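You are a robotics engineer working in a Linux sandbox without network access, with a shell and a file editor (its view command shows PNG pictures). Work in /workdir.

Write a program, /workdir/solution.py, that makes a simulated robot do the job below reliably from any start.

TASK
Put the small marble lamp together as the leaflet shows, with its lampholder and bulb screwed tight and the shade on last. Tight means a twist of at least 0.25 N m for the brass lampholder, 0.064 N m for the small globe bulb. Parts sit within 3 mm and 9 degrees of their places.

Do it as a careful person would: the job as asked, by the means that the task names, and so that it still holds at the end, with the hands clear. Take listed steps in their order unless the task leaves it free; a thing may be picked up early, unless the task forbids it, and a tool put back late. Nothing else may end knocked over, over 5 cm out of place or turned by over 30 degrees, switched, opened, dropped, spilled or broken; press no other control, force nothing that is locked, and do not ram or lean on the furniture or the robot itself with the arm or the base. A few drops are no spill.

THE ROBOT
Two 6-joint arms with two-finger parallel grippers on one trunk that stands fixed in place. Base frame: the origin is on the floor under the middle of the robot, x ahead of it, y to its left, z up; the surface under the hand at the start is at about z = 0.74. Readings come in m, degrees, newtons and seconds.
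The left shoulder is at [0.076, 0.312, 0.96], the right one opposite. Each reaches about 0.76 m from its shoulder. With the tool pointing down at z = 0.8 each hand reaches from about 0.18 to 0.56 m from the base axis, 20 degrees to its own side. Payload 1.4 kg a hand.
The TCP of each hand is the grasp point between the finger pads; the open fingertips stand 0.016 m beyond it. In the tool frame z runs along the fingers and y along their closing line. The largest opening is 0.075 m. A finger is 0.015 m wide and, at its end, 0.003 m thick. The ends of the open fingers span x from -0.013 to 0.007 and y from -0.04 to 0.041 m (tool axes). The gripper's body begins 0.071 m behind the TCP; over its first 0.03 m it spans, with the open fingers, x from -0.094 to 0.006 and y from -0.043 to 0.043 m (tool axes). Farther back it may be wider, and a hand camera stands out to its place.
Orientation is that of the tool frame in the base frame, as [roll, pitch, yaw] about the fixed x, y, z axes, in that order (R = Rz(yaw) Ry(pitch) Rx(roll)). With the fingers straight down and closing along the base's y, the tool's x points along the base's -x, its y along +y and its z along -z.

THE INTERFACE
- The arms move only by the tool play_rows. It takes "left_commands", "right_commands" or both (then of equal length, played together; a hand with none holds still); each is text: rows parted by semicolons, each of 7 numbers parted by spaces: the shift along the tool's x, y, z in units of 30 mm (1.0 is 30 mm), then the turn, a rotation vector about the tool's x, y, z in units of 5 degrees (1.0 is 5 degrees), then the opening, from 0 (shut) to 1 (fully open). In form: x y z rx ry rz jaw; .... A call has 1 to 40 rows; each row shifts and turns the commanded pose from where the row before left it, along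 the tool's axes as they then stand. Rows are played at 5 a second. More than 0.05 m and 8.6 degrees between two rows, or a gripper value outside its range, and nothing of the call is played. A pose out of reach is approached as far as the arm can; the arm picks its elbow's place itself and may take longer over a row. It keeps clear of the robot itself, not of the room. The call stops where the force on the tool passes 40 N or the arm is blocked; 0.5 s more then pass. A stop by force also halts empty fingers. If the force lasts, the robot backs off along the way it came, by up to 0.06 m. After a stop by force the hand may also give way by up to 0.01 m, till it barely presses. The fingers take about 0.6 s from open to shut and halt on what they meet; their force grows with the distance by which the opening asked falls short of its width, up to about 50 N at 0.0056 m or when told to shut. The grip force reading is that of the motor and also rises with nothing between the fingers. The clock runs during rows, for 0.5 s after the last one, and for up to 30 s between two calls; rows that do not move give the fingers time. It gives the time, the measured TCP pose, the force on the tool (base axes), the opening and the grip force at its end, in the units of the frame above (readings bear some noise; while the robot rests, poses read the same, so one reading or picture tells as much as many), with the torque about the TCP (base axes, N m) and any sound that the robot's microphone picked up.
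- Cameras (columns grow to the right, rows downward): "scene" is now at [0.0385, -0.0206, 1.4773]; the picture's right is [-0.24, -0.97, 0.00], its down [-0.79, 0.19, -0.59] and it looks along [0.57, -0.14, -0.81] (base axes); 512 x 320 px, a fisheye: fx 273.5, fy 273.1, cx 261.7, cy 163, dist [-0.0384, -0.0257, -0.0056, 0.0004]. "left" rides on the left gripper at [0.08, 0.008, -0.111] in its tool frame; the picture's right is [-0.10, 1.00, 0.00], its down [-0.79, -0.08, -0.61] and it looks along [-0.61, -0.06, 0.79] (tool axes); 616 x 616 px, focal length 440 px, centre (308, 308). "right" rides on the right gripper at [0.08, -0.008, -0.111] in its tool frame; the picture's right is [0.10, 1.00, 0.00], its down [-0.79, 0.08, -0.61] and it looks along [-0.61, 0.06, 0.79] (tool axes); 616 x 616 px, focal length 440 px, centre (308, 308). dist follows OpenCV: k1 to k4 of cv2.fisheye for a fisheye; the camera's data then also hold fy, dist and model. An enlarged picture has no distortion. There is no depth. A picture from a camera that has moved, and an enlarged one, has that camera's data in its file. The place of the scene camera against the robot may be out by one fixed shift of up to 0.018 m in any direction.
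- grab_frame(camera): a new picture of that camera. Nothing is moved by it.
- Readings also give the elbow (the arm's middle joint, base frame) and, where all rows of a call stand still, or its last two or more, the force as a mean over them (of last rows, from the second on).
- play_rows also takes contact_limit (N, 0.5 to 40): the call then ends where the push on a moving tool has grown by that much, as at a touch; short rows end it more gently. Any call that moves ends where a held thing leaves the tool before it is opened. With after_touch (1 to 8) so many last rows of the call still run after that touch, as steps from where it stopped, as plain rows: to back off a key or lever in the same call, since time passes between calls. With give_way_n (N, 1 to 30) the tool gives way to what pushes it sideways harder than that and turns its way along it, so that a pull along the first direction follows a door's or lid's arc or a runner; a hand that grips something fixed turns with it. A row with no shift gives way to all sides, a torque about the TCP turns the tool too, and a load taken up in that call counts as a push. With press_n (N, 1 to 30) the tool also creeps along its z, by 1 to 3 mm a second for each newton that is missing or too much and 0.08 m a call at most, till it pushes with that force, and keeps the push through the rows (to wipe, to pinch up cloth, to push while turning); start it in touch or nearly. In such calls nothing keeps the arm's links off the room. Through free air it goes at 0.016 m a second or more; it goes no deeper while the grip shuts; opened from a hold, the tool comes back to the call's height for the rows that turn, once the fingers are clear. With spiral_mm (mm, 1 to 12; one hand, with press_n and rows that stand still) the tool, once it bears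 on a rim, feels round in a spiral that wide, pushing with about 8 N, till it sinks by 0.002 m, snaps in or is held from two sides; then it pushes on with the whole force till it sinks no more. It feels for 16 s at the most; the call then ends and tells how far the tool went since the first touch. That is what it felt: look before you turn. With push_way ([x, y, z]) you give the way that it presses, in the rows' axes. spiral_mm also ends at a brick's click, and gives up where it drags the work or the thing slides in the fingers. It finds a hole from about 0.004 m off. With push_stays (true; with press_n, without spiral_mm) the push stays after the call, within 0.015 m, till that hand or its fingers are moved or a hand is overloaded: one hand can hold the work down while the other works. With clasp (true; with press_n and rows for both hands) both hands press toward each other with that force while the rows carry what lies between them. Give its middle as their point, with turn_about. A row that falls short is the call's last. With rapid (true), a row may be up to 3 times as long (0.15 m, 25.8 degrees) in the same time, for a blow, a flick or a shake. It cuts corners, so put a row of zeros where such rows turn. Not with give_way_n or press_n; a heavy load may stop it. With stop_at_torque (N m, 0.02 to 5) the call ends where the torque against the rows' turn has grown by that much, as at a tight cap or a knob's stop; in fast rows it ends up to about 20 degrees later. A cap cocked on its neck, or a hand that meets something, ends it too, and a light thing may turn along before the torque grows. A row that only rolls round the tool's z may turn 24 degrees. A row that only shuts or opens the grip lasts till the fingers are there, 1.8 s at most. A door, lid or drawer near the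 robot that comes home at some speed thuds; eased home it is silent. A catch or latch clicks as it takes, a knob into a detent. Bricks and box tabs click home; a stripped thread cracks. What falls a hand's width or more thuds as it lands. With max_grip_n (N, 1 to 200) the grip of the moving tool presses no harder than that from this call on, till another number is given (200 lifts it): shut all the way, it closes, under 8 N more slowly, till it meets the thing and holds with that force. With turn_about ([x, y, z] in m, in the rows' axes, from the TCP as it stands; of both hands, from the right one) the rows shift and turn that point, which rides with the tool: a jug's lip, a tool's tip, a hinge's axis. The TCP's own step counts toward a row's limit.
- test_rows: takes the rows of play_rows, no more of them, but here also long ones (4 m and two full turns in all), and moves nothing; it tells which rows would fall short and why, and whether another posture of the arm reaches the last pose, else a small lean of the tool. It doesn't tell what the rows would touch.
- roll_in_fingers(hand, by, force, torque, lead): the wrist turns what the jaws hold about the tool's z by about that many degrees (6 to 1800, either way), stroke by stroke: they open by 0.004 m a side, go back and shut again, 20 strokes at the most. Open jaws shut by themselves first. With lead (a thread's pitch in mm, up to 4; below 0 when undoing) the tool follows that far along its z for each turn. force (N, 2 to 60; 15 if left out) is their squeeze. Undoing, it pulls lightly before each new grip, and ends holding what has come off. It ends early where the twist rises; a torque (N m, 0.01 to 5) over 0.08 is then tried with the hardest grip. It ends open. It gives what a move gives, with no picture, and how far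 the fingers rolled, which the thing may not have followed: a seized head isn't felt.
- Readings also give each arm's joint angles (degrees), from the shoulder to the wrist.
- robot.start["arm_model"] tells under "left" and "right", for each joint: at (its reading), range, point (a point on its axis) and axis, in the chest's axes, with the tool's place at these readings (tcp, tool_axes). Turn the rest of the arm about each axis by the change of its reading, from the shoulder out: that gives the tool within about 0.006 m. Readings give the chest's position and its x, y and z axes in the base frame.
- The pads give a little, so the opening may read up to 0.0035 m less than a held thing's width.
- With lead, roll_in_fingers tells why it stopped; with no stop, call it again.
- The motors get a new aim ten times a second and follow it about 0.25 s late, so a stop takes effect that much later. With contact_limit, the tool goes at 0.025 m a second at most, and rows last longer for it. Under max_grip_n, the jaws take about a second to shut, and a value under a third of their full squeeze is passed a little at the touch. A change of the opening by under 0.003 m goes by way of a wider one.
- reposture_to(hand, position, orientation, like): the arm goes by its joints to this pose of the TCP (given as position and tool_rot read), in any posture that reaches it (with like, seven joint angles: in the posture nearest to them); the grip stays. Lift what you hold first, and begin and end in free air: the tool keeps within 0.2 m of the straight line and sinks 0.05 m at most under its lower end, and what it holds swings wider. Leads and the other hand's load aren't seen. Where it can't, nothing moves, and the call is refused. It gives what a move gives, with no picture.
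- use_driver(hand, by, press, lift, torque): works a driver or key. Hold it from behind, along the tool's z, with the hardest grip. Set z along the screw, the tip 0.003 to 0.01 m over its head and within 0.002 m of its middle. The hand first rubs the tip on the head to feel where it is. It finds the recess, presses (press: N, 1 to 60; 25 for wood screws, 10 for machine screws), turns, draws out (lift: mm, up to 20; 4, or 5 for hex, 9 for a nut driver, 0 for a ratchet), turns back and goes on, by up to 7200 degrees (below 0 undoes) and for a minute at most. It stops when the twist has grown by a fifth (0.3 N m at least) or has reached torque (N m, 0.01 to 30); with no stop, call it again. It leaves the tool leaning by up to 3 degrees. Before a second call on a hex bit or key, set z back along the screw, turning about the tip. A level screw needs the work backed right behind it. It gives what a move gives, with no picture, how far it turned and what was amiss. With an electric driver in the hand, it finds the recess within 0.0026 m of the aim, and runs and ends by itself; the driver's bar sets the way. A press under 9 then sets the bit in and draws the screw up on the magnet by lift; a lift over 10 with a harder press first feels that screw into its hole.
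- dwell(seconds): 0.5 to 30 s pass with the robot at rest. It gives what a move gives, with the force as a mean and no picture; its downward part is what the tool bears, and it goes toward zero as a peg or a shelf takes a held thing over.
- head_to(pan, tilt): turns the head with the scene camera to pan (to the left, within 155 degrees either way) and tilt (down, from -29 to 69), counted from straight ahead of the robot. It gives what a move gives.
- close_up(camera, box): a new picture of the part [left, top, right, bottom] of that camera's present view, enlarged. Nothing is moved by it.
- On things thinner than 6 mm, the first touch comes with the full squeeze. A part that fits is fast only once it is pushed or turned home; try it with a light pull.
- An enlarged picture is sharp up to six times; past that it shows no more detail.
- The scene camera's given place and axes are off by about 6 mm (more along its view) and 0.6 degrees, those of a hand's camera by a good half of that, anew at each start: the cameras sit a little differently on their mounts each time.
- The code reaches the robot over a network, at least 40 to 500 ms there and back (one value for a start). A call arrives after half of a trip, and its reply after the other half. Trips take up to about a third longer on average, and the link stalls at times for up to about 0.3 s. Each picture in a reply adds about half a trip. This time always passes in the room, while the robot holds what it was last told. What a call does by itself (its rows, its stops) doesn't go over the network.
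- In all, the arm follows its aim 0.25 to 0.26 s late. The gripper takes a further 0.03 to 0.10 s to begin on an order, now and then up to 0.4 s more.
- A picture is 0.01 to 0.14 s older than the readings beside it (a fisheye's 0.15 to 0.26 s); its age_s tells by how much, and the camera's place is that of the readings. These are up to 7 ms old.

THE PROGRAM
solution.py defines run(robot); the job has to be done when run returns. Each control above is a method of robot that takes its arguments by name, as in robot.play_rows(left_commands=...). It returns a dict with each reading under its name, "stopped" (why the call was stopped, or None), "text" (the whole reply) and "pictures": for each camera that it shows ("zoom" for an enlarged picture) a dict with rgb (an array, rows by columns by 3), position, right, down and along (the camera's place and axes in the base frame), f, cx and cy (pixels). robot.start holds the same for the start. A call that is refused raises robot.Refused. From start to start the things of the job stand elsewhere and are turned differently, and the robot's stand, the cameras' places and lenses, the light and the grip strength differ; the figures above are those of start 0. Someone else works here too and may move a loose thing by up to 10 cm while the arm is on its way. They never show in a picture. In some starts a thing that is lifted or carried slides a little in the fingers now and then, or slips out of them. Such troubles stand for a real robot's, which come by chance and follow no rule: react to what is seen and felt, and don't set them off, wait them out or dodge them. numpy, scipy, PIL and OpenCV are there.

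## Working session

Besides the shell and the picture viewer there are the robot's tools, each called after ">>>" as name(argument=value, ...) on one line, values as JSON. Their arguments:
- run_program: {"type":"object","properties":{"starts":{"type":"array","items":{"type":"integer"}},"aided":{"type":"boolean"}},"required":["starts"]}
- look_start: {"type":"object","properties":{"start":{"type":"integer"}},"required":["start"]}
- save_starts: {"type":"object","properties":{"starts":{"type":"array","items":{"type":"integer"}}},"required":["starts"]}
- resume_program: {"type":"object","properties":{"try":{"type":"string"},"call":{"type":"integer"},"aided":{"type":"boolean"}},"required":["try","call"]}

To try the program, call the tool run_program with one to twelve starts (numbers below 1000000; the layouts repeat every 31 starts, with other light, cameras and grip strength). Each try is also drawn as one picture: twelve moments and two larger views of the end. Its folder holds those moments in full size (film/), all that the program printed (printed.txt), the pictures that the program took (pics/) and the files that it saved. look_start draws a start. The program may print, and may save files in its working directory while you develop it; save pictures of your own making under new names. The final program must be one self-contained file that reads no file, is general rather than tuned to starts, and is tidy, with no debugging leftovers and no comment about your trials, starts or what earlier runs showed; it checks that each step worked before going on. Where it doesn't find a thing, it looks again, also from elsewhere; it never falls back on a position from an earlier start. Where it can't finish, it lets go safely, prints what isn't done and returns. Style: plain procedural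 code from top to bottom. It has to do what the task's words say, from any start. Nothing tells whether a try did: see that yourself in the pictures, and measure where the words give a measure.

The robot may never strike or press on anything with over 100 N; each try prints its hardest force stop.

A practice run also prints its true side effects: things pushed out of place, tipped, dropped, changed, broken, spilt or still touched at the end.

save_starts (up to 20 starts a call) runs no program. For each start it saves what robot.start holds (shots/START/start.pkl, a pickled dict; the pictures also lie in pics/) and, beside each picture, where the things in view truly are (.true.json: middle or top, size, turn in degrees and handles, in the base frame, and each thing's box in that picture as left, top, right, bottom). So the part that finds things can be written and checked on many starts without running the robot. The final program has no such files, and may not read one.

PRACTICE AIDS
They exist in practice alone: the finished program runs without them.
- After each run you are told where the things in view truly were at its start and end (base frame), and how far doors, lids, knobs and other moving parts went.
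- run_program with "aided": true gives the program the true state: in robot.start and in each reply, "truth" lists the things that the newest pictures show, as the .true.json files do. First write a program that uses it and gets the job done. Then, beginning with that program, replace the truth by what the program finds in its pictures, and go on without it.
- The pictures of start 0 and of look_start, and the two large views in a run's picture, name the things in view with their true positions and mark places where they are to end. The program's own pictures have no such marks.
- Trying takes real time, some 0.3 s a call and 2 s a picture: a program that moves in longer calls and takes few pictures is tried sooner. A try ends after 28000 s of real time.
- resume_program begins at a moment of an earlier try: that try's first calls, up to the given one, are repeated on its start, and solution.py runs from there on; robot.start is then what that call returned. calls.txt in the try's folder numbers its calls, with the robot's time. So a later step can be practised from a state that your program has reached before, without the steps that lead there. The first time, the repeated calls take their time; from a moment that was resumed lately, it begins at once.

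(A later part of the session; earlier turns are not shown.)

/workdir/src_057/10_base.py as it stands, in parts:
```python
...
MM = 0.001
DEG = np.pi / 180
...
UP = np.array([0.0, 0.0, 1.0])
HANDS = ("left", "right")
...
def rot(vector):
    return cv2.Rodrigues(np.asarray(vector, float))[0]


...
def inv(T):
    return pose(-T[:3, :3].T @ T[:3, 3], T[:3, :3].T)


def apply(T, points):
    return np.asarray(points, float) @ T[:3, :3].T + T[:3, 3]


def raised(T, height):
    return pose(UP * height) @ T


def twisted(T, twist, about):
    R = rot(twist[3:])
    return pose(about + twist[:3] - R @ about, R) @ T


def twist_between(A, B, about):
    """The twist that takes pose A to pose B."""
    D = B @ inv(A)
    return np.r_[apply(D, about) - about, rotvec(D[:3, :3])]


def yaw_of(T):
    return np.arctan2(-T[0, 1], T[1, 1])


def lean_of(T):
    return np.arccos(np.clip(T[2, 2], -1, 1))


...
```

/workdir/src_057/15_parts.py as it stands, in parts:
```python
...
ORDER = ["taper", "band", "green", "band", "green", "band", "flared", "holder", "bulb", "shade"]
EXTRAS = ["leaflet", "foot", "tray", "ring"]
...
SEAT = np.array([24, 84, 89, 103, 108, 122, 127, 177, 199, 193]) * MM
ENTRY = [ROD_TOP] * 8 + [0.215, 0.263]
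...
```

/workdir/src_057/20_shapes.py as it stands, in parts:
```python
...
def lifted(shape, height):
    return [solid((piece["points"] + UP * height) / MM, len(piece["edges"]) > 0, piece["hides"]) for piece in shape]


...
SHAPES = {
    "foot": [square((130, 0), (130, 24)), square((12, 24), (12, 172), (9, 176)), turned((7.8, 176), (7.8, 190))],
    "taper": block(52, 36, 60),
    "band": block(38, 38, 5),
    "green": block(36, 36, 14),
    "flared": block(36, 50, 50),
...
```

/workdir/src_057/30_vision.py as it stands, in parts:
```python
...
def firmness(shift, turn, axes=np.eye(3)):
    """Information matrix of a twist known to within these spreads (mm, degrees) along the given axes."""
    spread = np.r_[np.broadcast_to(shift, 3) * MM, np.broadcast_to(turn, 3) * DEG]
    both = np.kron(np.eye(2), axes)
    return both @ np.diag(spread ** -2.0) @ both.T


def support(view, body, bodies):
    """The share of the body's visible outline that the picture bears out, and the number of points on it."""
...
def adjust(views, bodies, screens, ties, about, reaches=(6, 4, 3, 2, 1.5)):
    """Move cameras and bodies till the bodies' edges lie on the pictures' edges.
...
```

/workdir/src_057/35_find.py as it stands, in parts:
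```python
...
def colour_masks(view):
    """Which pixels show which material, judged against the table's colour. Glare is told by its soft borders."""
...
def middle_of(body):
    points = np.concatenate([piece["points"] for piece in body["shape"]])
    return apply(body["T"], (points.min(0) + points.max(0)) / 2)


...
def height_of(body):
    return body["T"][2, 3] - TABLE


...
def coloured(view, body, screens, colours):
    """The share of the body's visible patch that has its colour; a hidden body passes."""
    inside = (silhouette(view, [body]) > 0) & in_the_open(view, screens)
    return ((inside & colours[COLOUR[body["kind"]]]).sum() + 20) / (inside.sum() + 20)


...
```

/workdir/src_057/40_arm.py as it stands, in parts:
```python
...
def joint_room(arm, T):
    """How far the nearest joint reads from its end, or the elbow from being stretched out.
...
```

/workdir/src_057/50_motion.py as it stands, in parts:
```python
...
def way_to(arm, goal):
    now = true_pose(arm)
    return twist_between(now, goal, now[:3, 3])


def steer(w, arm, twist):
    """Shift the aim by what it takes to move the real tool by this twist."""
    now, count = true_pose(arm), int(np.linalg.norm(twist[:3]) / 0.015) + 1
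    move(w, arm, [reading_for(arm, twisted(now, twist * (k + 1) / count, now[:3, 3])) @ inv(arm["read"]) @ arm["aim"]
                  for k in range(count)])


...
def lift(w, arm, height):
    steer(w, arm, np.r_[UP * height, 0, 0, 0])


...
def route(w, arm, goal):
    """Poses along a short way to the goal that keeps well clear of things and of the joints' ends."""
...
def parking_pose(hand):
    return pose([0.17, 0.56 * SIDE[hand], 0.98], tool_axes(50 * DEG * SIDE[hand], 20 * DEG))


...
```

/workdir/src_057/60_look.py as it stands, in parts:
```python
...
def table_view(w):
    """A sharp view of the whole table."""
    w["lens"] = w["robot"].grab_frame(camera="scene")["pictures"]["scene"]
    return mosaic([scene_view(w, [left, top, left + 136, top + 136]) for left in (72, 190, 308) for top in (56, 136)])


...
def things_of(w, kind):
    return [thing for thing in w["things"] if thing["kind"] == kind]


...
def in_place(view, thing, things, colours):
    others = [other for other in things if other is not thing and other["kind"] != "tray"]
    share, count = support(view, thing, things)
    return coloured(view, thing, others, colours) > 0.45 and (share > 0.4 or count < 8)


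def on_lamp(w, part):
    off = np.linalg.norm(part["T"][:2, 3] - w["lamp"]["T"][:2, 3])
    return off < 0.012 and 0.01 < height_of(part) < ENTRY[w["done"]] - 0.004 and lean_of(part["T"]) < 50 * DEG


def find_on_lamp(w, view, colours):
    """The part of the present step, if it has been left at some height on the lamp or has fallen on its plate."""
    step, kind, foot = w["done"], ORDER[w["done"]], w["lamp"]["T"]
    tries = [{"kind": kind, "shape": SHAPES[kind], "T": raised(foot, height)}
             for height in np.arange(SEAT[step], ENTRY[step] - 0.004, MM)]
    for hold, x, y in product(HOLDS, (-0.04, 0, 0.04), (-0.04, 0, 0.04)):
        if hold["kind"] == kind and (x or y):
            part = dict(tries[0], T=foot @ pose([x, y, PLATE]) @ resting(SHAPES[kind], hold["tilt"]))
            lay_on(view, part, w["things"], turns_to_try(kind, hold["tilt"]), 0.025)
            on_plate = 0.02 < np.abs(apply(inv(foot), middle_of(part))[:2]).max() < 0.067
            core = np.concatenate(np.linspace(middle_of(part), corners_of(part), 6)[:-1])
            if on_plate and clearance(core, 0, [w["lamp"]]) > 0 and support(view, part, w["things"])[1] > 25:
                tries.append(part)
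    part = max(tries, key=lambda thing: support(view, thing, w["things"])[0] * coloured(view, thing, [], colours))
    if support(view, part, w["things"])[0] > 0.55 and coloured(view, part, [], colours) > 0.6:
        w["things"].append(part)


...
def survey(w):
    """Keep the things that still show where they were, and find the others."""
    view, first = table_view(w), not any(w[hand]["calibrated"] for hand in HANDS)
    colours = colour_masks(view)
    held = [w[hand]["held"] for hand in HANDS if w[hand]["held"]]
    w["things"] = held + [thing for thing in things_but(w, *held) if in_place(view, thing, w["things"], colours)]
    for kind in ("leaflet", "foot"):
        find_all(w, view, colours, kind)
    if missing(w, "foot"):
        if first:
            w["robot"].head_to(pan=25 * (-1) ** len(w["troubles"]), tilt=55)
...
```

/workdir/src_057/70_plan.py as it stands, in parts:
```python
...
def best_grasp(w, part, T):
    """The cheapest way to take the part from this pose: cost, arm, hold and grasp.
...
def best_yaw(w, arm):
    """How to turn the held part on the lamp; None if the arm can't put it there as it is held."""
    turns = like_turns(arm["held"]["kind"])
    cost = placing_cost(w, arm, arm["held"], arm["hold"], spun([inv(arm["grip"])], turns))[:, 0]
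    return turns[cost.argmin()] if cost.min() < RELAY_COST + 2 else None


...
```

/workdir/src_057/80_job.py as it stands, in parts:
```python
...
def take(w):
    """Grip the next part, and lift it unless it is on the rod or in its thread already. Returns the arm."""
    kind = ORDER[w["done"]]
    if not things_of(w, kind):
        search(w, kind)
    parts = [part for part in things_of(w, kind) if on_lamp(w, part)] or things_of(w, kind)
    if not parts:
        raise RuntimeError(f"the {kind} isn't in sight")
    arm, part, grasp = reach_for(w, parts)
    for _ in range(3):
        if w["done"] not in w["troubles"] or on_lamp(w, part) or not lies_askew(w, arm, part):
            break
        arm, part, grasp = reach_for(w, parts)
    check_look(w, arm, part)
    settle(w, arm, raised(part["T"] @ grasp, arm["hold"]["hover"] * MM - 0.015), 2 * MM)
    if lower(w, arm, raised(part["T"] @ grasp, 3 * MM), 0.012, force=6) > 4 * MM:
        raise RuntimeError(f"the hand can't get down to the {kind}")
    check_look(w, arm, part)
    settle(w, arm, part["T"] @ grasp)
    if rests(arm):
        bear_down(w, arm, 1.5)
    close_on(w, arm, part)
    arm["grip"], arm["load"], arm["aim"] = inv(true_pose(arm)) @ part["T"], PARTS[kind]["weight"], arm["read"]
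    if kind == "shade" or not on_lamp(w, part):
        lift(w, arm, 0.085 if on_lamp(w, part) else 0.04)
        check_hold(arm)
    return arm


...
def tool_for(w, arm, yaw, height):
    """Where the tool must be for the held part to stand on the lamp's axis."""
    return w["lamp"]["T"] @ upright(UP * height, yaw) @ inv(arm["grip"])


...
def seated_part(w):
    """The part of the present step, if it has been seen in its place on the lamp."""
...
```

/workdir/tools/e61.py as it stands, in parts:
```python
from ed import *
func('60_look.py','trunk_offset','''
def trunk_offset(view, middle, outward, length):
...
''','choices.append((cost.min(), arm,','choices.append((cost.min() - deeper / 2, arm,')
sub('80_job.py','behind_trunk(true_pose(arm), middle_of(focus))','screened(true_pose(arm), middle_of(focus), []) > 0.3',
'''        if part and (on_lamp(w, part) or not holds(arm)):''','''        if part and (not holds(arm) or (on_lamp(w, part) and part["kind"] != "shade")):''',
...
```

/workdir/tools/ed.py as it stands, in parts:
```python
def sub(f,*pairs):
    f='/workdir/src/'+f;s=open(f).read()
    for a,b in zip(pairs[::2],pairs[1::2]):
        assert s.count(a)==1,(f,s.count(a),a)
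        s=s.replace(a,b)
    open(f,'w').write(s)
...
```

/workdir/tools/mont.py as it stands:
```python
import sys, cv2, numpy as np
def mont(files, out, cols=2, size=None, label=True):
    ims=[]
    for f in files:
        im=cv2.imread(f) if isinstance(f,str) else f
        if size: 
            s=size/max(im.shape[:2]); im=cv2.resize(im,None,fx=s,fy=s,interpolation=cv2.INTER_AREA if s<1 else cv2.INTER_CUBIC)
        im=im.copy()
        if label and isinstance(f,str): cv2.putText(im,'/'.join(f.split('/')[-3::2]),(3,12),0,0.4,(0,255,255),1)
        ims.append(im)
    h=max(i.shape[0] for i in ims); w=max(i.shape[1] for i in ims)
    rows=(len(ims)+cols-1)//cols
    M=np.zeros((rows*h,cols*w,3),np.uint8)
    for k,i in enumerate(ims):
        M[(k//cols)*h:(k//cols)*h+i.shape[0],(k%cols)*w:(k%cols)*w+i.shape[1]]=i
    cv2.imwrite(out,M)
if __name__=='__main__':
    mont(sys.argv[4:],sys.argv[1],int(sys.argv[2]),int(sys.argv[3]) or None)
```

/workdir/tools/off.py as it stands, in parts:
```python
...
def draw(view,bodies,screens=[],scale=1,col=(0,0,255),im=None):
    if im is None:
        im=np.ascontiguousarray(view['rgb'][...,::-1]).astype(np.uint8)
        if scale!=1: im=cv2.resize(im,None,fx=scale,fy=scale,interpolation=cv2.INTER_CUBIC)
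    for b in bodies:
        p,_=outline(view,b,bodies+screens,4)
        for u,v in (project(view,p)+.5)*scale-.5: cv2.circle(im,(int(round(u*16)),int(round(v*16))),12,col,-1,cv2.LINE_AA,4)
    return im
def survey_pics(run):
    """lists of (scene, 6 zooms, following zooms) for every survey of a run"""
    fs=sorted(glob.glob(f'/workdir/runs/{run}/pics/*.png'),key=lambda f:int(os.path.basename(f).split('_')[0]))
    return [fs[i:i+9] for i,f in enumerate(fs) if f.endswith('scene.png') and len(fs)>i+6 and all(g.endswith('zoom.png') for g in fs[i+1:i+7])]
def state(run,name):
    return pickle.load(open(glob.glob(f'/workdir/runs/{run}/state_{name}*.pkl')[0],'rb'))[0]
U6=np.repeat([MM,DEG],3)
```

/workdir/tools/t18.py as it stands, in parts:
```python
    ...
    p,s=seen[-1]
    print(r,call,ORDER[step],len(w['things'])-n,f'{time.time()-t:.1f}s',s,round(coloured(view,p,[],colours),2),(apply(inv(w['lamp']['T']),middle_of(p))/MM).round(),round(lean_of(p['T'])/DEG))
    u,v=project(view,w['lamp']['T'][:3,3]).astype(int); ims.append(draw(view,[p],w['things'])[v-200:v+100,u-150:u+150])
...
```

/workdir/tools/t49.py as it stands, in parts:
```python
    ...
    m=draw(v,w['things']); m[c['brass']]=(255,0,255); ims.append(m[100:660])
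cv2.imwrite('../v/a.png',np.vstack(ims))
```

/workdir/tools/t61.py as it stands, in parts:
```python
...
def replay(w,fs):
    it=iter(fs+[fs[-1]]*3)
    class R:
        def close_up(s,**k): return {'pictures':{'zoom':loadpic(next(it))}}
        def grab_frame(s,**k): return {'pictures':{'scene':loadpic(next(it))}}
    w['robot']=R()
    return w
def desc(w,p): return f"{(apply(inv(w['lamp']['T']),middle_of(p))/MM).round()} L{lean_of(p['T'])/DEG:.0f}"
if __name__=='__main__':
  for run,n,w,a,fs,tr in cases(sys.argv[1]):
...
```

View /workdir/v/ends.png

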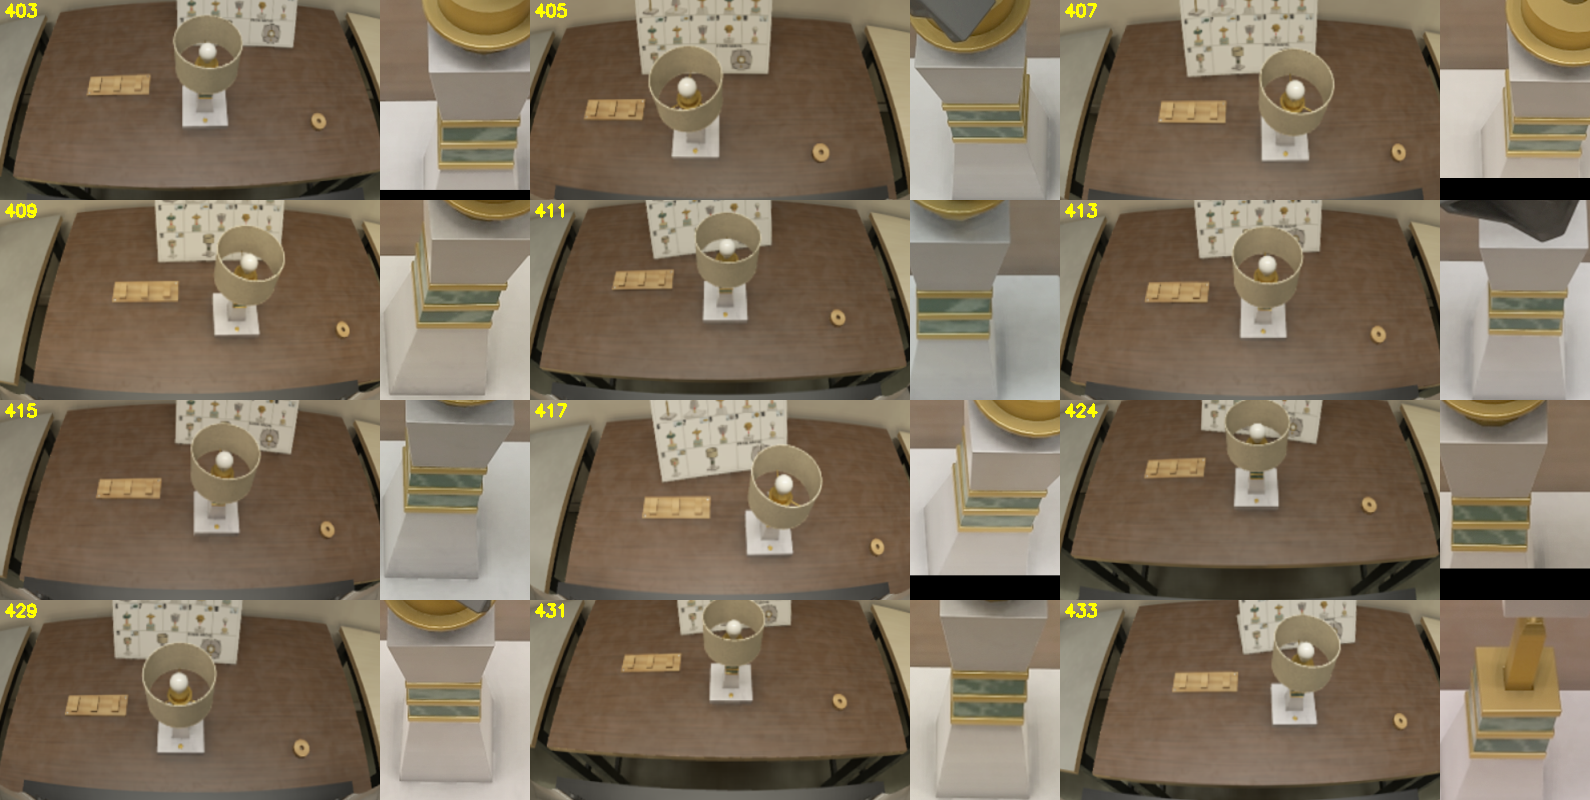

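>>> run_program(starts=[621,623,625,627,629,631,633,635,637,639,647,649])

```text
start 621: the program ran to its end; ended at 923 s after 721 calls; force stops 0; side effects: none; picture: runs/058_start621/film.png
truly, at the start (base frame, m): tall marble taper middle [0.423, 0.469, 0.77], turned 144.0 degrees; brass band middle [0.49, 0.365, 0.757], turned -90.0 degrees; brass band middle [0.49, 0.295, 0.757], turned -90.0 degrees; brass band middle [0.49, 0.225, 0.757], turned -90.0 degrees; green marble block middle [0.252, 0.089, 0.747], turned 93.0 degrees; green marble block middle [0.609, 0.276, 0.747], turned -12.0 degrees; flared marble block middle [0.261, -0.001, 0.765], turned 99.0 degrees; small linen lampshade middle [0.612, -0.254, 0.785], turned 98.0 degrees; brass lampholder middle [0.242, -0.243, 0.759], turned -146.0 degrees; small globe bulb middle [0.315, -0.094, 0.772], turned 22.0 degrees; marble lamp foot middle [0.405, 0.02, 0.835], turned -90.0 degrees
truly, at the end (base frame, m): tall marble taper middle [0.405, 0.02, 0.794], turned 90.0 degrees; brass band middle [0.405, 0.02, 0.826], turned 180.0 degrees; green marble block middle [0.405, 0.019, 0.836], turned 89.0 degrees; flared marble block middle [0.405, 0.02, 0.892], turned 90.0 degrees; small linen lampshade middle [0.405, 0.02, 0.978], turned 154.0 degrees; brass lampholder middle [0.405, 0.02, 0.936], turned -176.0 degrees; small globe bulb middle [0.405, 0.02, 0.971], turned -5.0 degrees
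The holder is tight: 0.55 N m, against 0.08 N m running free.
The bulb is tight: 0.34 N m, against 0.06 N m running free.
The lamp is put together.

start 623: the program ran to its end; ended at 993 s after 735 calls; force stops 0; side effects: none; picture: runs/058_start623/film.png
truly, at the start (base frame, m): tall marble taper middle [0.47, 0.381, 0.77], turned 87.0 degrees; brass band middle [0.49, 0.265, 0.757], turned -90.0 degrees; brass band middle [0.49, 0.195, 0.757], turned -90.0 degrees; brass band middle [0.49, 0.125, 0.757], turned -90.0 degrees; green marble block middle [0.533, 0.001, 0.747], turned 178.0 degrees; green marble block middle [0.32, 0.282, 0.747], turned -22.0 degrees; flared marble block middle [0.276, -0.105, 0.765], turned 40.0 degrees; small linen lampshade middle [0.465, -0.344, 0.785], turned -112.0 degrees; brass lampholder middle [0.265, -0.368, 0.759], turned 21.0 degrees; small globe bulb middle [0.253, -0.45, 0.772], turned 62.0 degrees; marble lamp foot middle [0.405, -0.08, 0.835], turned -90.0 degrees; leaflet middle [0.699, -0.165, 0.873], turned -90.0 degrees
truly, at the end (base frame, m): tall marble taper middle [0.405, -0.08, 0.794], turned 0.0 degrees; brass band middle [0.405, -0.08, 0.864], turned 179.0 degrees; brass band middle [0.404, -0.08, 0.826], turned 180.0 degrees; green marble block middle [0.405, -0.08, 0.855], turned 180.0 degrees; green marble block middle [0.405, -0.08, 0.836], turned 180.0 degrees; flared marble block middle [0.405, -0.08, 0.892], turned -1.0 degrees; small linen lampshade middle [0.405, -0.078, 0.978], turned 30.0 degrees; brass lampholder middle [0.405, -0.08, 0.936], turned 177.0 degrees; small globe bulb middle [0.405, -0.08, 0.971], turned -118.0 degrees
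The holder is tight: 0.76 N m, against 0.08 N m running free.
The bulb is tight: 0.33 N m, against 0.06 N m running free.
The lamp is put together.

start 625: the program ran to its end; ended at 1053 s after 768 calls; force stops 0; side effects: none; picture: runs/058_start625/film.png
truly, at the start (base frame, m): tall marble taper middle [0.347, 0.367, 0.77], turned 157.0 degrees; brass band middle [0.49, 0.265, 0.757], turned -90.0 degrees; brass band middle [0.49, 0.195, 0.757], turned -90.0 degrees; brass band middle [0.49, 0.125, 0.757], turned -90.0 degrees; green marble block middle [0.311, 0.239, 0.747], turned -43.0 degrees; green marble block middle [0.387, 0.208, 0.747], turned 82.0 degrees; flared marble block middle [0.331, 0.095, 0.765], turned -38.0 degrees; small linen lampshade middle [0.465, -0.253, 0.785], turned -90.0 degrees; brass lampholder middle [0.257, -0.051, 0.759], turned 175.0 degrees; small globe bulb middle [0.241, -0.422, 0.772], turned -43.0 degrees; marble lamp foot middle [0.405, -0.08, 0.835], turned -90.0 degrees
truly, at the end (base frame, m): tall marble taper middle [0.405, -0.08, 0.794], turned -1.0 degrees; brass band middle [0.405, -0.08, 0.826], turned 180.0 degrees; brass band middle [0.405, -0.08, 0.864], turned 179.0 degrees; green marble block middle [0.405, -0.08, 0.855], turned 180.0 degrees; green marble block middle [0.405, -0.08, 0.836], turned 89.0 degrees; small linen lampshade middle [0.405, -0.079, 0.978], turned -89.0 degrees; brass lampholder middle [0.405, -0.08, 0.936], turned 151.0 degrees; small globe bulb middle [0.405, -0.08, 0.971], turned 153.0 degrees; model shelf middle [0.355, 0.905, 0.757], turned 0.0 degrees
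After 6 of 10 parts: the flared isn't where it should be.
After 7 of 10 parts: the right arm stopped: stopped in row 2 (right hand): the held thing left the tool; the commanded pose is now the measured one.
The holder is tight: 0.61 N m, against 0.08 N m running free.
The bulb is tight: 0.49 N m, against 0.05 N m running free.
The lamp is put together.

start 627: the program ran to its end; ended at 880 s after 735 calls; force stops 0; side effects: none; picture: runs/058_start627/film.png
truly, at the start (base frame, m): tall marble taper middle [0.346, 0.366, 0.77], turned 23.0 degrees; brass band middle [0.54, 0.365, 0.757], turned -90.0 degrees; brass band middle [0.54, 0.295, 0.757], turned -90.0 degrees; brass band middle [0.54, 0.225, 0.757], turned -90.0 degrees; green marble block middle [0.399, 0.21, 0.747], turned 102.0 degrees; green marble block middle [0.45, 0.346, 0.747], turned 168.0 degrees; flared marble block middle [0.326, 0.17, 0.765], turned -46.0 degrees; small linen lampshade middle [0.476, -0.218, 0.785], turned 93.0 degrees; brass lampholder middle [0.331, -0.05, 0.759], turned -4.0 degrees; small globe bulb middle [0.314, -0.17, 0.772], turned -56.0 degrees; marble lamp foot middle [0.455, 0.02, 0.835], turned -90.0 degrees
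truly, at the end (base frame, m): tall marble taper middle [0.454, 0.02, 0.794], turned -1.0 degrees; brass band middle [0.454, 0.019, 0.826], turned 179.0 degrees; brass band middle [0.455, 0.019, 0.845], turned 178.0 degrees; green marble block middle [0.454, 0.019, 0.836], turned 89.0 degrees; flared marble block middle [0.455, 0.019, 0.892], turned -91.0 degrees; small linen lampshade middle [0.455, 0.021, 0.978], turned 153.0 degrees; brass lampholder middle [0.454, 0.019, 0.936], turned 13.0 degrees; small globe bulb middle [0.454, 0.019, 0.971], turned -57.0 degrees
The holder is tight: 0.55 N m, against 0.08 N m running free.
The bulb is tight: 0.39 N m, against 0.06 N m running free.
The lamp is put together.

start 629: the program ran to its end; ended at 1028 s after 741 calls; force stops 0; side effects: none; picture: runs/058_start629/film.png
truly, at the start (base frame, m): tall marble taper middle [0.345, 0.124, 0.77], turned -117.0 degrees; brass band middle [0.54, 0.315, 0.757], turned -90.0 degrees; brass band middle [0.54, 0.245, 0.757], turned -90.0 degrees; brass band middle [0.54, 0.175, 0.757], turned -90.0 degrees; green marble block middle [0.455, 0.266, 0.747], turned -163.0 degrees; green marble block middle [0.395, 0.402, 0.747], turned -165.0 degrees; flared marble block middle [0.342, 0.034, 0.765], turned 6.0 degrees; small linen lampshade middle [0.588, -0.354, 0.785], turned -151.0 degrees; brass lampholder middle [0.319, -0.074, 0.759], turned -84.0 degrees; small globe bulb middle [0.343, -0.29, 0.772], turned -163.0 degrees; marble lamp foot middle [0.455, -0.03, 0.835], turned -90.0 degrees
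truly, at the end (base frame, m): tall marble taper middle [0.455, -0.03, 0.794], turned -90.0 degrees; brass band middle [0.455, -0.03, 0.826], turned -180.0 degrees; brass band middle [0.455, -0.03, 0.845], turned -180.0 degrees; green marble block middle [0.455, -0.03, 0.836], turned 90.0 degrees; flared marble block middle [0.455, -0.031, 0.892], turned -1.0 degrees; small linen lampshade middle [0.454, -0.03, 0.978], turned -90.0 degrees; brass lampholder middle [0.455, -0.03, 0.936], turned -106.0 degrees; small globe bulb middle [0.455, -0.03, 0.971], turned -118.0 degrees
The holder is tight: 0.53 N m, against 0.08 N m running free.
The bulb is tight: 0.27 N m, against 0.06 N m running free.
The lamp is put together.

start 631: the program ran to its end; ended at 901 s after 720 calls; force stops 0; side effects: none; picture: runs/058_start631/film.png
truly, at the start (base frame, m): tall marble taper middle [0.278, -0.011, 0.77], turned -151.0 degrees; brass band middle [0.49, 0.265, 0.757], turned -90.0 degrees; brass band middle [0.49, 0.195, 0.757], turned -90.0 degrees; brass band middle [0.49, 0.125, 0.757], turned -90.0 degrees; green marble block middle [0.517, 0.012, 0.747], turned -166.0 degrees; green marble block middle [0.247, 0.143, 0.747], turned 159.0 degrees; flared marble block middle [0.364, 0.058, 0.765], turned -8.0 degrees; small linen lampshade middle [0.531, -0.497, 0.785], turned 91.0 degrees; brass lampholder middle [0.255, -0.219, 0.759], turned -101.0 degrees; small globe bulb middle [0.496, -0.212, 0.772], turned -25.0 degrees; marble lamp foot middle [0.405, -0.08, 0.835], turned -90.0 degrees
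truly, at the end (base frame, m): tall marble taper middle [0.404, -0.08, 0.794], turned 180.0 degrees; brass band middle [0.404, -0.08, 0.826], turned 180.0 degrees; brass band middle [0.405, -0.08, 0.864], turned 179.0 degrees; green marble block middle [0.405, -0.08, 0.855], turned 180.0 degrees; green marble block middle [0.405, -0.08, 0.836], turned 180.0 degrees; small linen lampshade middle [0.404, -0.079, 0.978], turned 151.0 degrees; brass lampholder middle [0.405, -0.08, 0.936], turned -131.0 degrees; small globe bulb middle [0.405, -0.08, 0.971], turned 79.0 degrees; model shelf middle [0.355, 0.905, 0.757], turned 0.0 degrees
The holder is tight: 0.44 N m, against 0.08 N m running free.
The bulb is tight: 0.54 N m, against 0.05 N m running free.
The lamp is put together.

start 633: the program ran to its end; ended at 1707 s after 1033 calls; force stops 0; side effects: none; picture: runs/058_start633/film.png
truly, at the start (base frame, m): tall marble taper middle [0.609, -0.007, 0.77], turned -150.0 degrees; brass band middle [0.54, 0.315, 0.757], turned -90.0 degrees; brass band middle [0.54, 0.245, 0.757], turned -90.0 degrees; brass band middle [0.54, 0.175, 0.757], turned -90.0 degrees; green marble block middle [0.284, 0.158, 0.747], turned -2.0 degrees; green marble block middle [0.357, 0.354, 0.747], turned 179.0 degrees; flared marble block middle [0.413, -0.268, 0.765], turned -94.0 degrees; small linen lampshade middle [0.549, -0.297, 0.785], turned -86.0 degrees; brass lampholder middle [0.314, 0.047, 0.759], turned -127.0 degrees; small globe bulb middle [0.556, -0.171, 0.772], turned 69.0 degrees
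truly, at the end (base frame, m): tall marble taper middle [0.455, -0.03, 0.794], turned 179.0 degrees; brass band middle [0.455, -0.03, 0.845], turned 180.0 degrees; brass band middle [0.455, -0.03, 0.826], turned 179.0 degrees; green marble block middle [0.455, -0.03, 0.836], turned 0.0 degrees; flared marble block middle [0.455, -0.03, 0.892], turned 0.0 degrees; small linen lampshade middle [0.446, -0.018, 0.985], turned 34.0 degrees; brass lampholder middle [0.455, -0.03, 0.936], turned -121.0 degrees; small globe bulb middle [0.455, -0.03, 0.971], turned 175.0 degrees
The holder is tight: 0.50 N m, against 0.08 N m running free.
The bulb is tight: 0.38 N m, against 0.06 N m running free.
After 9 of 10 parts: the shade isn't where it should be.
After 9 of 10 parts: the shade isn't in sight.
After 9 of 10 parts: the shade isn't in sight.
After 9 of 10 parts: the shade isn't in sight.
After 9 of 10 parts: the shade isn't in sight.
After 9 of 10 parts: the shade isn't in sight.
After 9 of 10 parts: the shade isn't in sight.
After 9 of 10 parts: the shade isn't in sight.
After 9 of 10 parts: the shade isn't in sight.
After 9 of 10 parts: the shade isn't in sight.
After 9 of 10 parts: the shade isn't in sight.
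After 9 of 10 parts: the shade isn't in sight.
Not fitted: shade.

start 635: the program ran to its end; ended at 1198 s after 867 calls; force stops 0; side effects: none; picture: runs/058_start635/film.png
truly, at the start (base frame, m): tall marble taper middle [0.389, 0.455, 0.77], turned -42.0 degrees; brass band middle [0.44, 0.315, 0.757], turned -90.0 degrees; brass band middle [0.44, 0.245, 0.757], turned -90.0 degrees; brass band middle [0.44, 0.175, 0.757], turned -90.0 degrees; green marble block middle [0.306, 0.228, 0.747], turned -160.0 degrees; green marble block middle [0.511, 0.063, 0.747], turned -115.0 degrees; flared marble block middle [0.221, -0.028, 0.765], turned 107.0 degrees; brass lampholder middle [0.21, -0.223, 0.759], turned 4.0 degrees; small globe bulb middle [0.386, -0.162, 0.772], turned 179.0 degrees; marble lamp foot middle [0.355, -0.03, 0.835], turned -90.0 degrees; leaflet middle [0.681, -0.084, 0.873], turned -83.0 degrees
truly, at the end (base frame, m): tall marble taper middle [0.355, -0.03, 0.794], turned -90.0 degrees; brass band middle [0.355, -0.031, 0.864], turned 179.0 degrees; green marble block middle [0.355, -0.03, 0.855], turned 179.0 degrees; flared marble block middle [0.355, -0.031, 0.892], turned 89.0 degrees; small linen lampshade middle [0.354, -0.03, 0.978], turned -90.0 degrees; brass lampholder middle [0.355, -0.03, 0.936], turned 144.0 degrees; small globe bulb middle [0.355, -0.03, 0.971], turned -100.0 degrees
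The holder is tight: 0.42 N m, against 0.06 N m running free.
The bulb is tight: 0.31 N m, against 0.06 N m running free.
The lamp is put together.

start 637: the program ran to its end; ended at 990 s after 797 calls; force stops 0; side effects: none; picture: runs/058_start637/film.png
truly, at the start (base frame, m): tall marble taper middle [0.374, 0.005, 0.77], turned 139.0 degrees; brass band middle [0.59, 0.295, 0.757], turned -90.0 degrees; brass band middle [0.59, 0.225, 0.757], turned -90.0 degrees; green marble block middle [0.384, 0.167, 0.747], turned 117.0 degrees; green marble block middle [0.394, 0.253, 0.747], turned 127.0 degrees; flared marble block middle [0.458, 0.141, 0.765], turned -176.0 degrees; small linen lampshade middle [0.572, -0.178, 0.785], turned -97.0 degrees; brass lampholder middle [0.357, -0.118, 0.759], turned -150.0 degrees; marble lamp foot middle [0.505, 0.02, 0.835], turned -90.0 degrees
truly, at the end (base frame, m): tall marble taper middle [0.505, 0.02, 0.794], turned 90.0 degrees; brass band middle [0.505, 0.02, 0.826], turned 180.0 degrees; brass band middle [0.505, 0.02, 0.845], turned 180.0 degrees; brass band middle [0.505, 0.019, 0.864], turned 180.0 degrees; green marble block middle [0.505, 0.02, 0.855], turned 90.0 degrees; green marble block middle [0.505, 0.02, 0.836], turned 180.0 degrees; flared marble block middle [0.505, 0.02, 0.892], turned 90.0 degrees; small linen lampshade middle [0.507, 0.02, 0.978], turned -89.0 degrees; brass lampholder middle [0.505, 0.02, 0.936], turned -87.0 degrees; small globe bulb middle [0.505, 0.02, 0.971], turned 95.0 degrees
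The holder is tight: 0.42 N m, against 0.07 N m running free.
After 8 of 10 parts: the bulb has missed its thread.
The bulb is tight: 0.35 N m, against 0.06 N m running free.
The lamp is put together.

start 639: the program ran to its end; ended at 1239 s after 782 calls; force stops 0; side effects: none; picture: runs/058_start639/film.png
truly, at the start (base frame, m): tall marble taper middle [0.337, 0.191, 0.77], turned 14.0 degrees; brass band middle [0.54, 0.415, 0.757], turned -90.0 degrees; brass band middle [0.54, 0.345, 0.757], turned -90.0 degrees; brass band middle [0.54, 0.275, 0.757], turned -90.0 degrees; green marble block middle [0.353, 0.398, 0.747], turned 108.0 degrees; green marble block middle [0.347, 0.294, 0.747], turned 77.0 degrees; flared marble block middle [0.344, -0.111, 0.765], turned -60.0 degrees; small linen lampshade middle [0.577, -0.308, 0.785], turned -168.0 degrees; brass lampholder middle [0.503, -0.08, 0.759], turned 13.0 degrees; small globe bulb middle [0.354, -0.272, 0.772], turned 10.0 degrees; marble lamp foot middle [0.455, 0.07, 0.835], turned -90.0 degrees
truly, at the end (base frame, m): tall marble taper middle [0.455, 0.07, 0.794], turned -1.0 degrees; brass band middle [0.455, 0.07, 0.864], turned 179.0 degrees; brass band middle [0.455, 0.07, 0.826], turned 180.0 degrees; brass band middle [0.455, 0.07, 0.845], turned 180.0 degrees; green marble block middle [0.455, 0.07, 0.855], turned -91.0 degrees; green marble block middle [0.455, 0.07, 0.836], turned -90.0 degrees; flared marble block middle [0.455, 0.07, 0.892], turned -90.0 degrees; small linen lampshade middle [0.455, 0.071, 0.978], turned -89.0 degrees; brass lampholder middle [0.455, 0.07, 0.936], turned 78.0 degrees; small globe bulb middle [0.455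, 0.07, 0.971], turned 126.0 degrees
The holder is tight: 0.53 N m, against 0.07 N m running free.
The bulb is tight: 0.38 N m, against 0.06 N m running free.
The lamp is put together.

start 647: the program ran to its end; ended at 934 s after 734 calls; force stops 0; side effects: none; picture: runs/058_start647/film.png
truly, at the start (base frame, m): tall marble taper middle [0.411, 0.329, 0.77], turned 7.0 degrees; brass band middle [0.54, 0.315, 0.757], turned -90.0 degrees; brass band middle [0.54, 0.245, 0.757], turned -90.0 degrees; brass band middle [0.54, 0.175, 0.757], turned -90.0 degrees; green marble block middle [0.634, 0.226, 0.747], turned -140.0 degrees; green marble block middle [0.426, 0.238, 0.747], turned 49.0 degrees; flared marble block middle [0.342, -0.24, 0.765], turned -73.0 degrees; small linen lampshade middle [0.593, -0.344, 0.785], turned -152.0 degrees; brass lampholder middle [0.584, -0.176, 0.759], turned 37.0 degrees; small globe bulb middle [0.331, -0.332, 0.772], turned -79.0 degrees; marble lamp foot middle [0.455, -0.03, 0.835], turned -90.0 degrees
truly, at the end (base frame, m): tall marble taper middle [0.455, -0.03, 0.794], turned -91.0 degrees; brass band middle [0.455, -0.03, 0.845], turned -180.0 degrees; brass band middle [0.455, -0.03, 0.864], turned 179.0 degrees; brass band middle [0.455, -0.03, 0.826], turned 179.0 degrees; green marble block middle [0.455, -0.03, 0.836], turned 0.0 degrees; flared marble block middle [0.455, -0.03, 0.892], turned 89.0 degrees; small linen lampshade middle [0.454, -0.031, 0.978], turned -90.0 degrees; brass lampholder middle [0.455, -0.03, 0.936], turned 116.0 degrees; small globe bulb middle [0.455, -0.03, 0.971], turned 53.0 degrees
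The holder is tight: 0.58 N m, against 0.08 N m running free.
The bulb is tight: 0.32 N m, against 0.06 N m running free.
The lamp is put together.

start 649: the program ran to its end; ended at 1106 s after 752 calls; force stops 0; side effects: none; picture: runs/058_start649/film.png
truly, at the start (base frame, m): tall marble taper middle [0.606, 0.115, 0.77], turned -8.0 degrees; brass band middle [0.54, 0.265, 0.757], turned -90.0 degrees; brass band middle [0.54, 0.195, 0.757], turned -90.0 degrees; brass band middle [0.54, 0.125, 0.757], turned -90.0 degrees; green marble block middle [0.419, 0.192, 0.747], turned 62.0 degrees; green marble block middle [0.303, -0.052, 0.747], turned 68.0 degrees; flared marble block middle [0.529, -0.435, 0.765], turned -49.0 degrees; small linen lampshade middle [0.559, -0.264, 0.785], turned -17.0 degrees; brass lampholder middle [0.351, -0.361, 0.759], turned 88.0 degrees; small globe bulb middle [0.442, -0.433, 0.772], turned 38.0 degrees; marble lamp foot middle [0.455, -0.08, 0.835], turned -90.0 degrees
truly, at the end (base frame, m): tall marble taper middle [0.456, -0.08, 0.794], turned -90.0 degrees; brass band middle [0.456, -0.08, 0.826], turned -180.0 degrees; brass band middle [0.456, -0.08, 0.845], turned 180.0 degrees; brass band middle [0.456, -0.08, 0.864], turned -180.0 degrees; green marble block middle [0.456, -0.08, 0.836], turned 90.0 degrees; flared marble block middle [0.456, -0.08, 0.892], turned -1.0 degrees; small linen lampshade middle [0.454, -0.079, 0.978], turned 30.0 degrees; brass lampholder middle [0.455, -0.08, 0.936], turned -164.0 degrees; small globe bulb middle [0.455, -0.08, 0.971], turned 159.0 degrees
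After 2 of 10 parts: the green isn't where it should be.
The holder is tight: 0.58 N m, against 0.09 N m running free.
The bulb is tight: 0.33 N m, against 0.05 N m running free.
The lamp is put together.
```

```bash
cd /workdir/tools; export OMP_NUM_THREADS=1; python3 - <<'EOF'
exec(open('off.py').read())
run='058_start633'
fs=sorted(glob.glob(f'../runs/{run}/pics/*.png'),key=lambda f:int(os.path.basename(f).split('_')[0]))
i=[k for k,f in enumerate(fs) if f.endswith('scene.png') and fs[k+1].endswith('zoom.png')]
print(i[:4]); k=i[1]
sel=fs[k-13:k]+[fs[k+2],fs[k+7]]
print([os.path.basename(f) for f in sel])
ims=[]
for f in sel:
    im=cv2.resize(cv2.imread(f),(320,320),interpolation=cv2.INTER_AREA); cv2.putText(im,os.path.basename(f),(4,16),0,.5,(0,255,255),2); ims.append(im)
cv2.imwrite('../v/a.png',np.vstack([np.hstack(ims[j:j+5]) for j in (0,5,10)]))
EOF
awk '{printf "%s:%s:%s ", $1,int($2),substr($4,1,1)}' <(sed -n 680,790p ../runs/058_start633/calls.txt)
```

```text
[3, 113, 127, 141]
['741_right.png', '742_zoom.png', '743_zoom.png', '746_right.png', '747_zoom.png', '748_zoom.png', '750_right.png', '751_zoom.png', '752_zoom.png', '773_right.png', '774_zoom.png', '776_right.png', '777_zoom.png', '784_zoom.png', '789_zoom.png']
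680:853:p 681:853:p 682:854:p 683:855:p 684:856:p 685:858:p 686:860:p 687:867:p 688:867:g 689:867:c 690:869:c 691:870:p 692:871:p 693:871:g 694:871:c 695:873:c 696:874:p 697:874:g 698:875:c 699:876:c 700:877:p 701:878:p 702:879:p 703:880:p 704:880:p 705:881:p 706:882:p 707:883:p 708:884:p 709:885:p 710:885:p 711:886:p 712:887:p 713:888:p 714:889:p 715:890:p 716:891:p 717:892:p 718:893:p 719:893:g 720:893:c 721:894:p 722:894:g 723:894:c 724:903:p 725:905:p 726:906:p 727:908:p 728:908:g 729:908:c 730:908:c 731:908:c 732:908:c 733:909:c 734:909:c 735:910:c 736:918:p 737:918:g 738:922:p 739:922:g 740:929:p 741:929:g 742:936:p 743:944:p 744:944:g 745:948:p 746:948:g 747:956:p 748:956:g 749:963:p 750:964:p 751:965:p 752:966:g 753:966:c 754:966:c 755:966:c 756:966:c 757:966:c 758:967:c 759:968:c 760:976:p 761:976:g 762:980:p 763:980:g 764:987:p 765:987:g 766:994:p 767:1002:p 768:1002:g 769:1006:p 770:1006:g 771:1014:p 772:1014:g 773:1021:p 774:1022:p 775:1024:p 776:1024:g 777:1024:c 778:1024:c 779:1024:c 780:1024:c 781:1024:c 782:1025:c 783:1026:c 784:1034:p 785:1034:g 786:1038:p 787:1038:g 788:1046:p 789:1046:g 790:1053:p 
```

View /workdir/v/a.png

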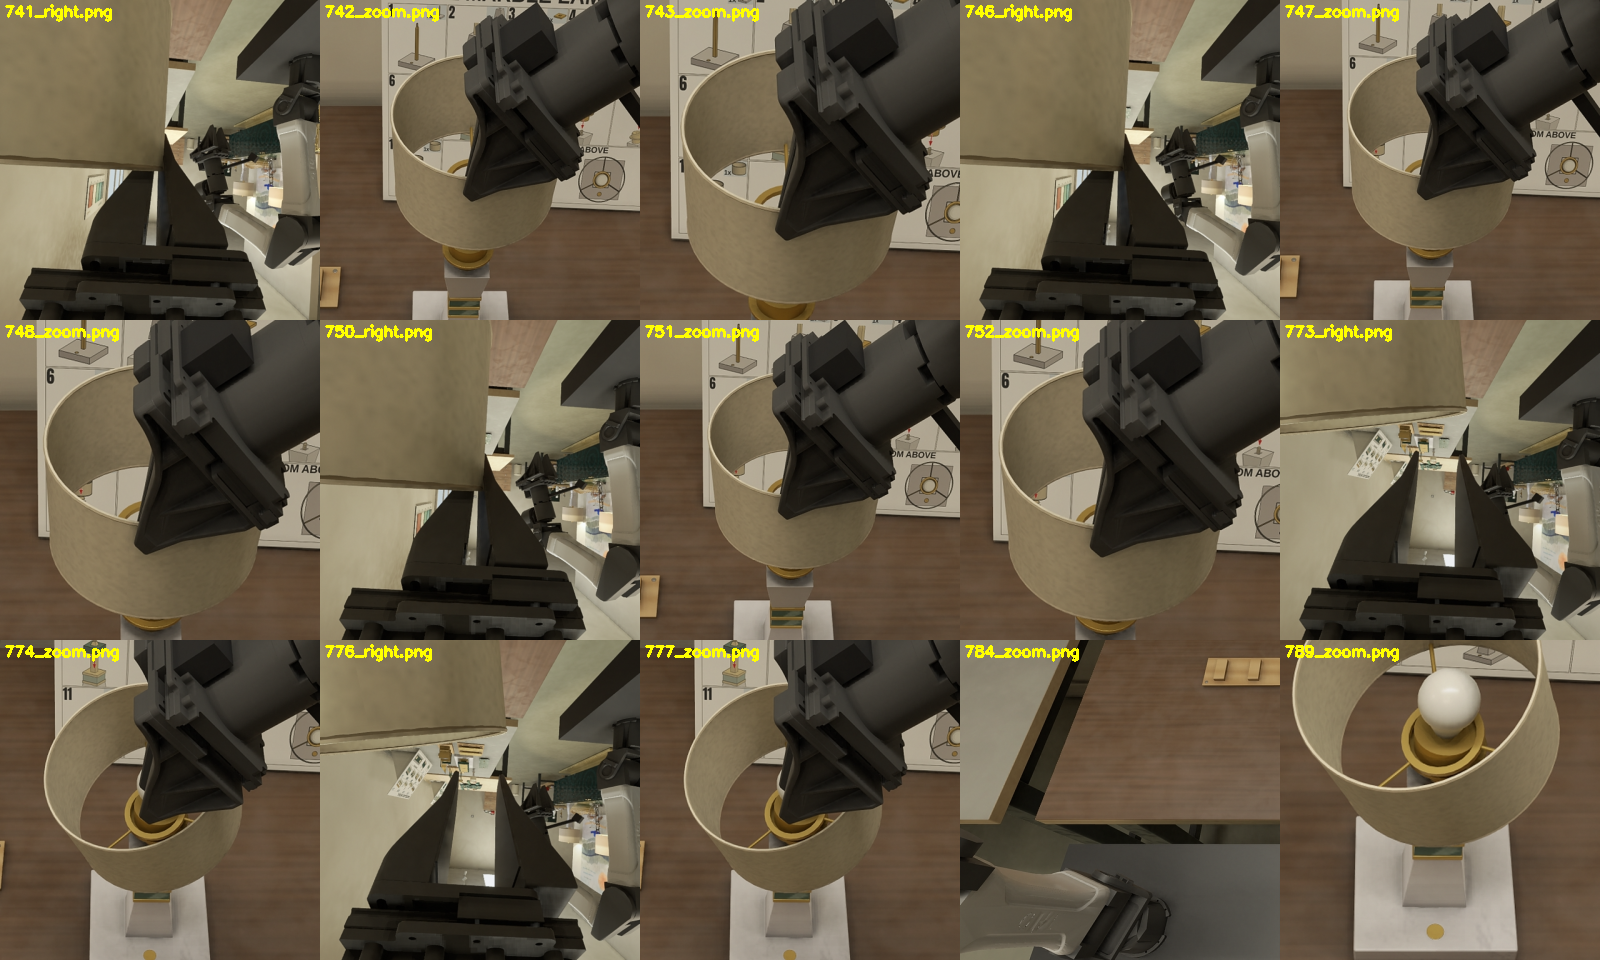

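```bash
cd /workdir/tools; export OMP_NUM_THREADS=1; python3 - <<'EOF'
from ed import *
sub('60_look.py',
'''def find_on_lamp(w, view, colours):
''','''def cocked_shades(w, view):
    """Fits of the shade as it may hang askew, with its ring caught on the holder."""
    level, fits = raised(w["lamp"]["T"], SEAT[-1] + 0.008), []
    ring = apply(level, UP * 0.008)
    for lean, side in product((12, 22), range(0, 360, 15)):
        T = twisted(level, np.r_[0, 0, 0, rot(UP * side * DEG)[0] * lean * DEG], ring)
        fits.append({"kind": "shade", "shape": SHAPES["shade"], "T": T})
        ties = [(fits[-1], None, T, firmness([1, 1, 2], [6, 6, 6]))]
        adjust([view], fits[-1:], w["things"], ties, ring, (12, 8, 5, 3, 2, 1.5))
    return [shade for shade in fits if lean_of(shade["T"]) > 6 * DEG]


def find_on_lamp(w, view, colours):
''',
'''             for height in np.arange(SEAT[step], ENTRY[step] - 0.004, MM)]
''','''             for height in np.arange(SEAT[step], ENTRY[step] - 0.004, MM)]
    if kind == "shade":
        tries += cocked_shades(w, view)
''')
sub('80_job.py',
'''    if kind == "shade" or not on_lamp(w, part):
''','''    if kind == "shade" and on_lamp(w, part):
        level = tool_for(w, arm, yaw_of(inv(w["lamp"]["T"]) @ part["T"]), height_of(part) + 0.01)
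        steer(w, arm, way_to(arm, level))
    if kind == "shade" or not on_lamp(w, part):
''',
'lift(w, arm, 0.085 if on_lamp(w, part) else 0.04)','lift(w, arm, 0.075 if on_lamp(w, part) else 0.04)')
EOF
cat > t64.py <<'EOF'
exec(open('t61.py').read().split("if __name__")[0])
run='058_start633'; P=survey_pics(run)
w=state('056_start52','*_0'); w.update(things=[],scene=np.eye(4),tried=[],lamp={'shape':SHAPES['foot']},troubles=[])
for h in HANDS: w[h].update(calibrated=False,read=parking_pose(h),errors=w[h]['errors']*0)
survey(replay(w,P[0])); print(middle_of(w['lamp']))
for h in HANDS: w[h]['calibrated']=True
for k in range(9): w['lamp']['shape']=w['lamp']['shape']+lifted(SHAPES[ORDER[k]],SEAT[k])
w['things']=[t for t in w['things'] if t['kind'] in EXTRAS]; w.update(done=9,tried=[('left',np.eye(4))],troubles=[9])
for j in (3,2,1):
    w['things']=[t for t in w['things'] if t['kind'] in EXTRAS]+[{'kind':'shade','shape':SHAPES['shade'],'T':raised(w['lamp']['T'],SEAT[9])}]
    t=time.time(); survey(replay(w,P[j])); s=things_of(w,'shade')[0]; view=table_view(replay(w,P[j]))
    print(f'{time.time()-t:.1f}s',middle_of(s),desc(w,s),yaw_of(s['T'])/DEG,height_of(s),on_lamp(w,s),support(view,s,w['things']),coloured(view,s,[],colour_masks(view)),in_place(view,s,w['things'],colour_masks(view)),seated_part(w))
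cv2.imwrite('../v/a.png',draw(view,w['things'])[:520,400:1200])
T0=s['T']; ring=apply(w['lamp']['T'],UP*.209)
for turn in range(0,360,45):
    s['T']=twisted(T0,np.r_[0,0,0,0,0,turn*DEG],ring)
    c,arm,hold,g=best_grasp(w,s,s['T']); T=s['T']@g; arm['hold']=hold; arm['grip']=inv(g); arm['jaw']=0.025
    n=len(route(w,arm,raised(T,.052))); L=tool_for(w,arm,yaw_of(inv(w['lamp']['T'])@s['T']),height_of(s)+.01)
    arm['held']=s; y=best_yaw(w,arm); arm['held']=None
    print(turn,round(c,1),arm['name'],((T[:3,3]-ring)/MM).round(),'roll',round(T[2,1],2),n,(twist_between(T,L,ring)/U6).round(),round(joint_room(arm,L)/DEG),round(joint_room(arm,raised(L,.075))/DEG),y)
EOF
python3 t64.py
```

```text
[ 0.4547 -0.0305  0.835 ]
3.9s [ 0.4479 -0.019   0.9818] [ -7.  11. 242.] L20 -3.6868838866650084 0.1995176397602334 True (0.7961513996124268, 256) 0.7698313653963074 True None
4.0s [ 0.4478 -0.019   0.9818] [ -7.  11. 242.] L20 -3.8617591231609323 0.19951578859750152 True (0.8034663796424866, 260) 0.7678120505034361 True None
3.8s [ 0.4482 -0.0199  0.9821] [ -7.  11. 242.] L18 -12.127383339748407 0.19936750238886558 True (0.80694979429245, 259) 0.7669726525148212 True None
0 0.6 left [-82.  -5.  65.] roll 0.07 40 [ 1. -1. 10. 16. 10. -1.] 42 19 0.0
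45 0.2 right [-9. 78. 70.] roll -0.01 40 [ 1. -1. 10.  4. 18. -1.] 1 -20 2.0943951023931953
90 0.1 right [-63.  48.  69.] roll -0.01 41 [  1.   1.  10. -10.  16.  -1.] 36 13 2.0943951023931953
135 0.1 right [-78. -10.  69.] roll -0.01 38 [  1.   1.  10. -18.   4.  -1.] 43 18 2.0943951023931953
180 0.8 left [-45. -68.  69.] roll 0.01 41 [ -1.   1.  10. -16. -10.  -1.] 60 54 2.0943951023931953
225 1.5 right [ 31. -79.  63.] roll 0.09 35 [ -1.   1.  10.  -4. -18.  -1.] 63 39 4.1887902047863905
270 1.6 right [-32.  65.  76.] roll 0.09 40 [ -1.  -1.  10.  10. -16.  -1.] 66 47 4.1887902047863905
315 0.9 left [-68.  36.  72.] roll -0.01 39 [-1. -1. 10. 18. -4. -1.] 29 6 0.0
```

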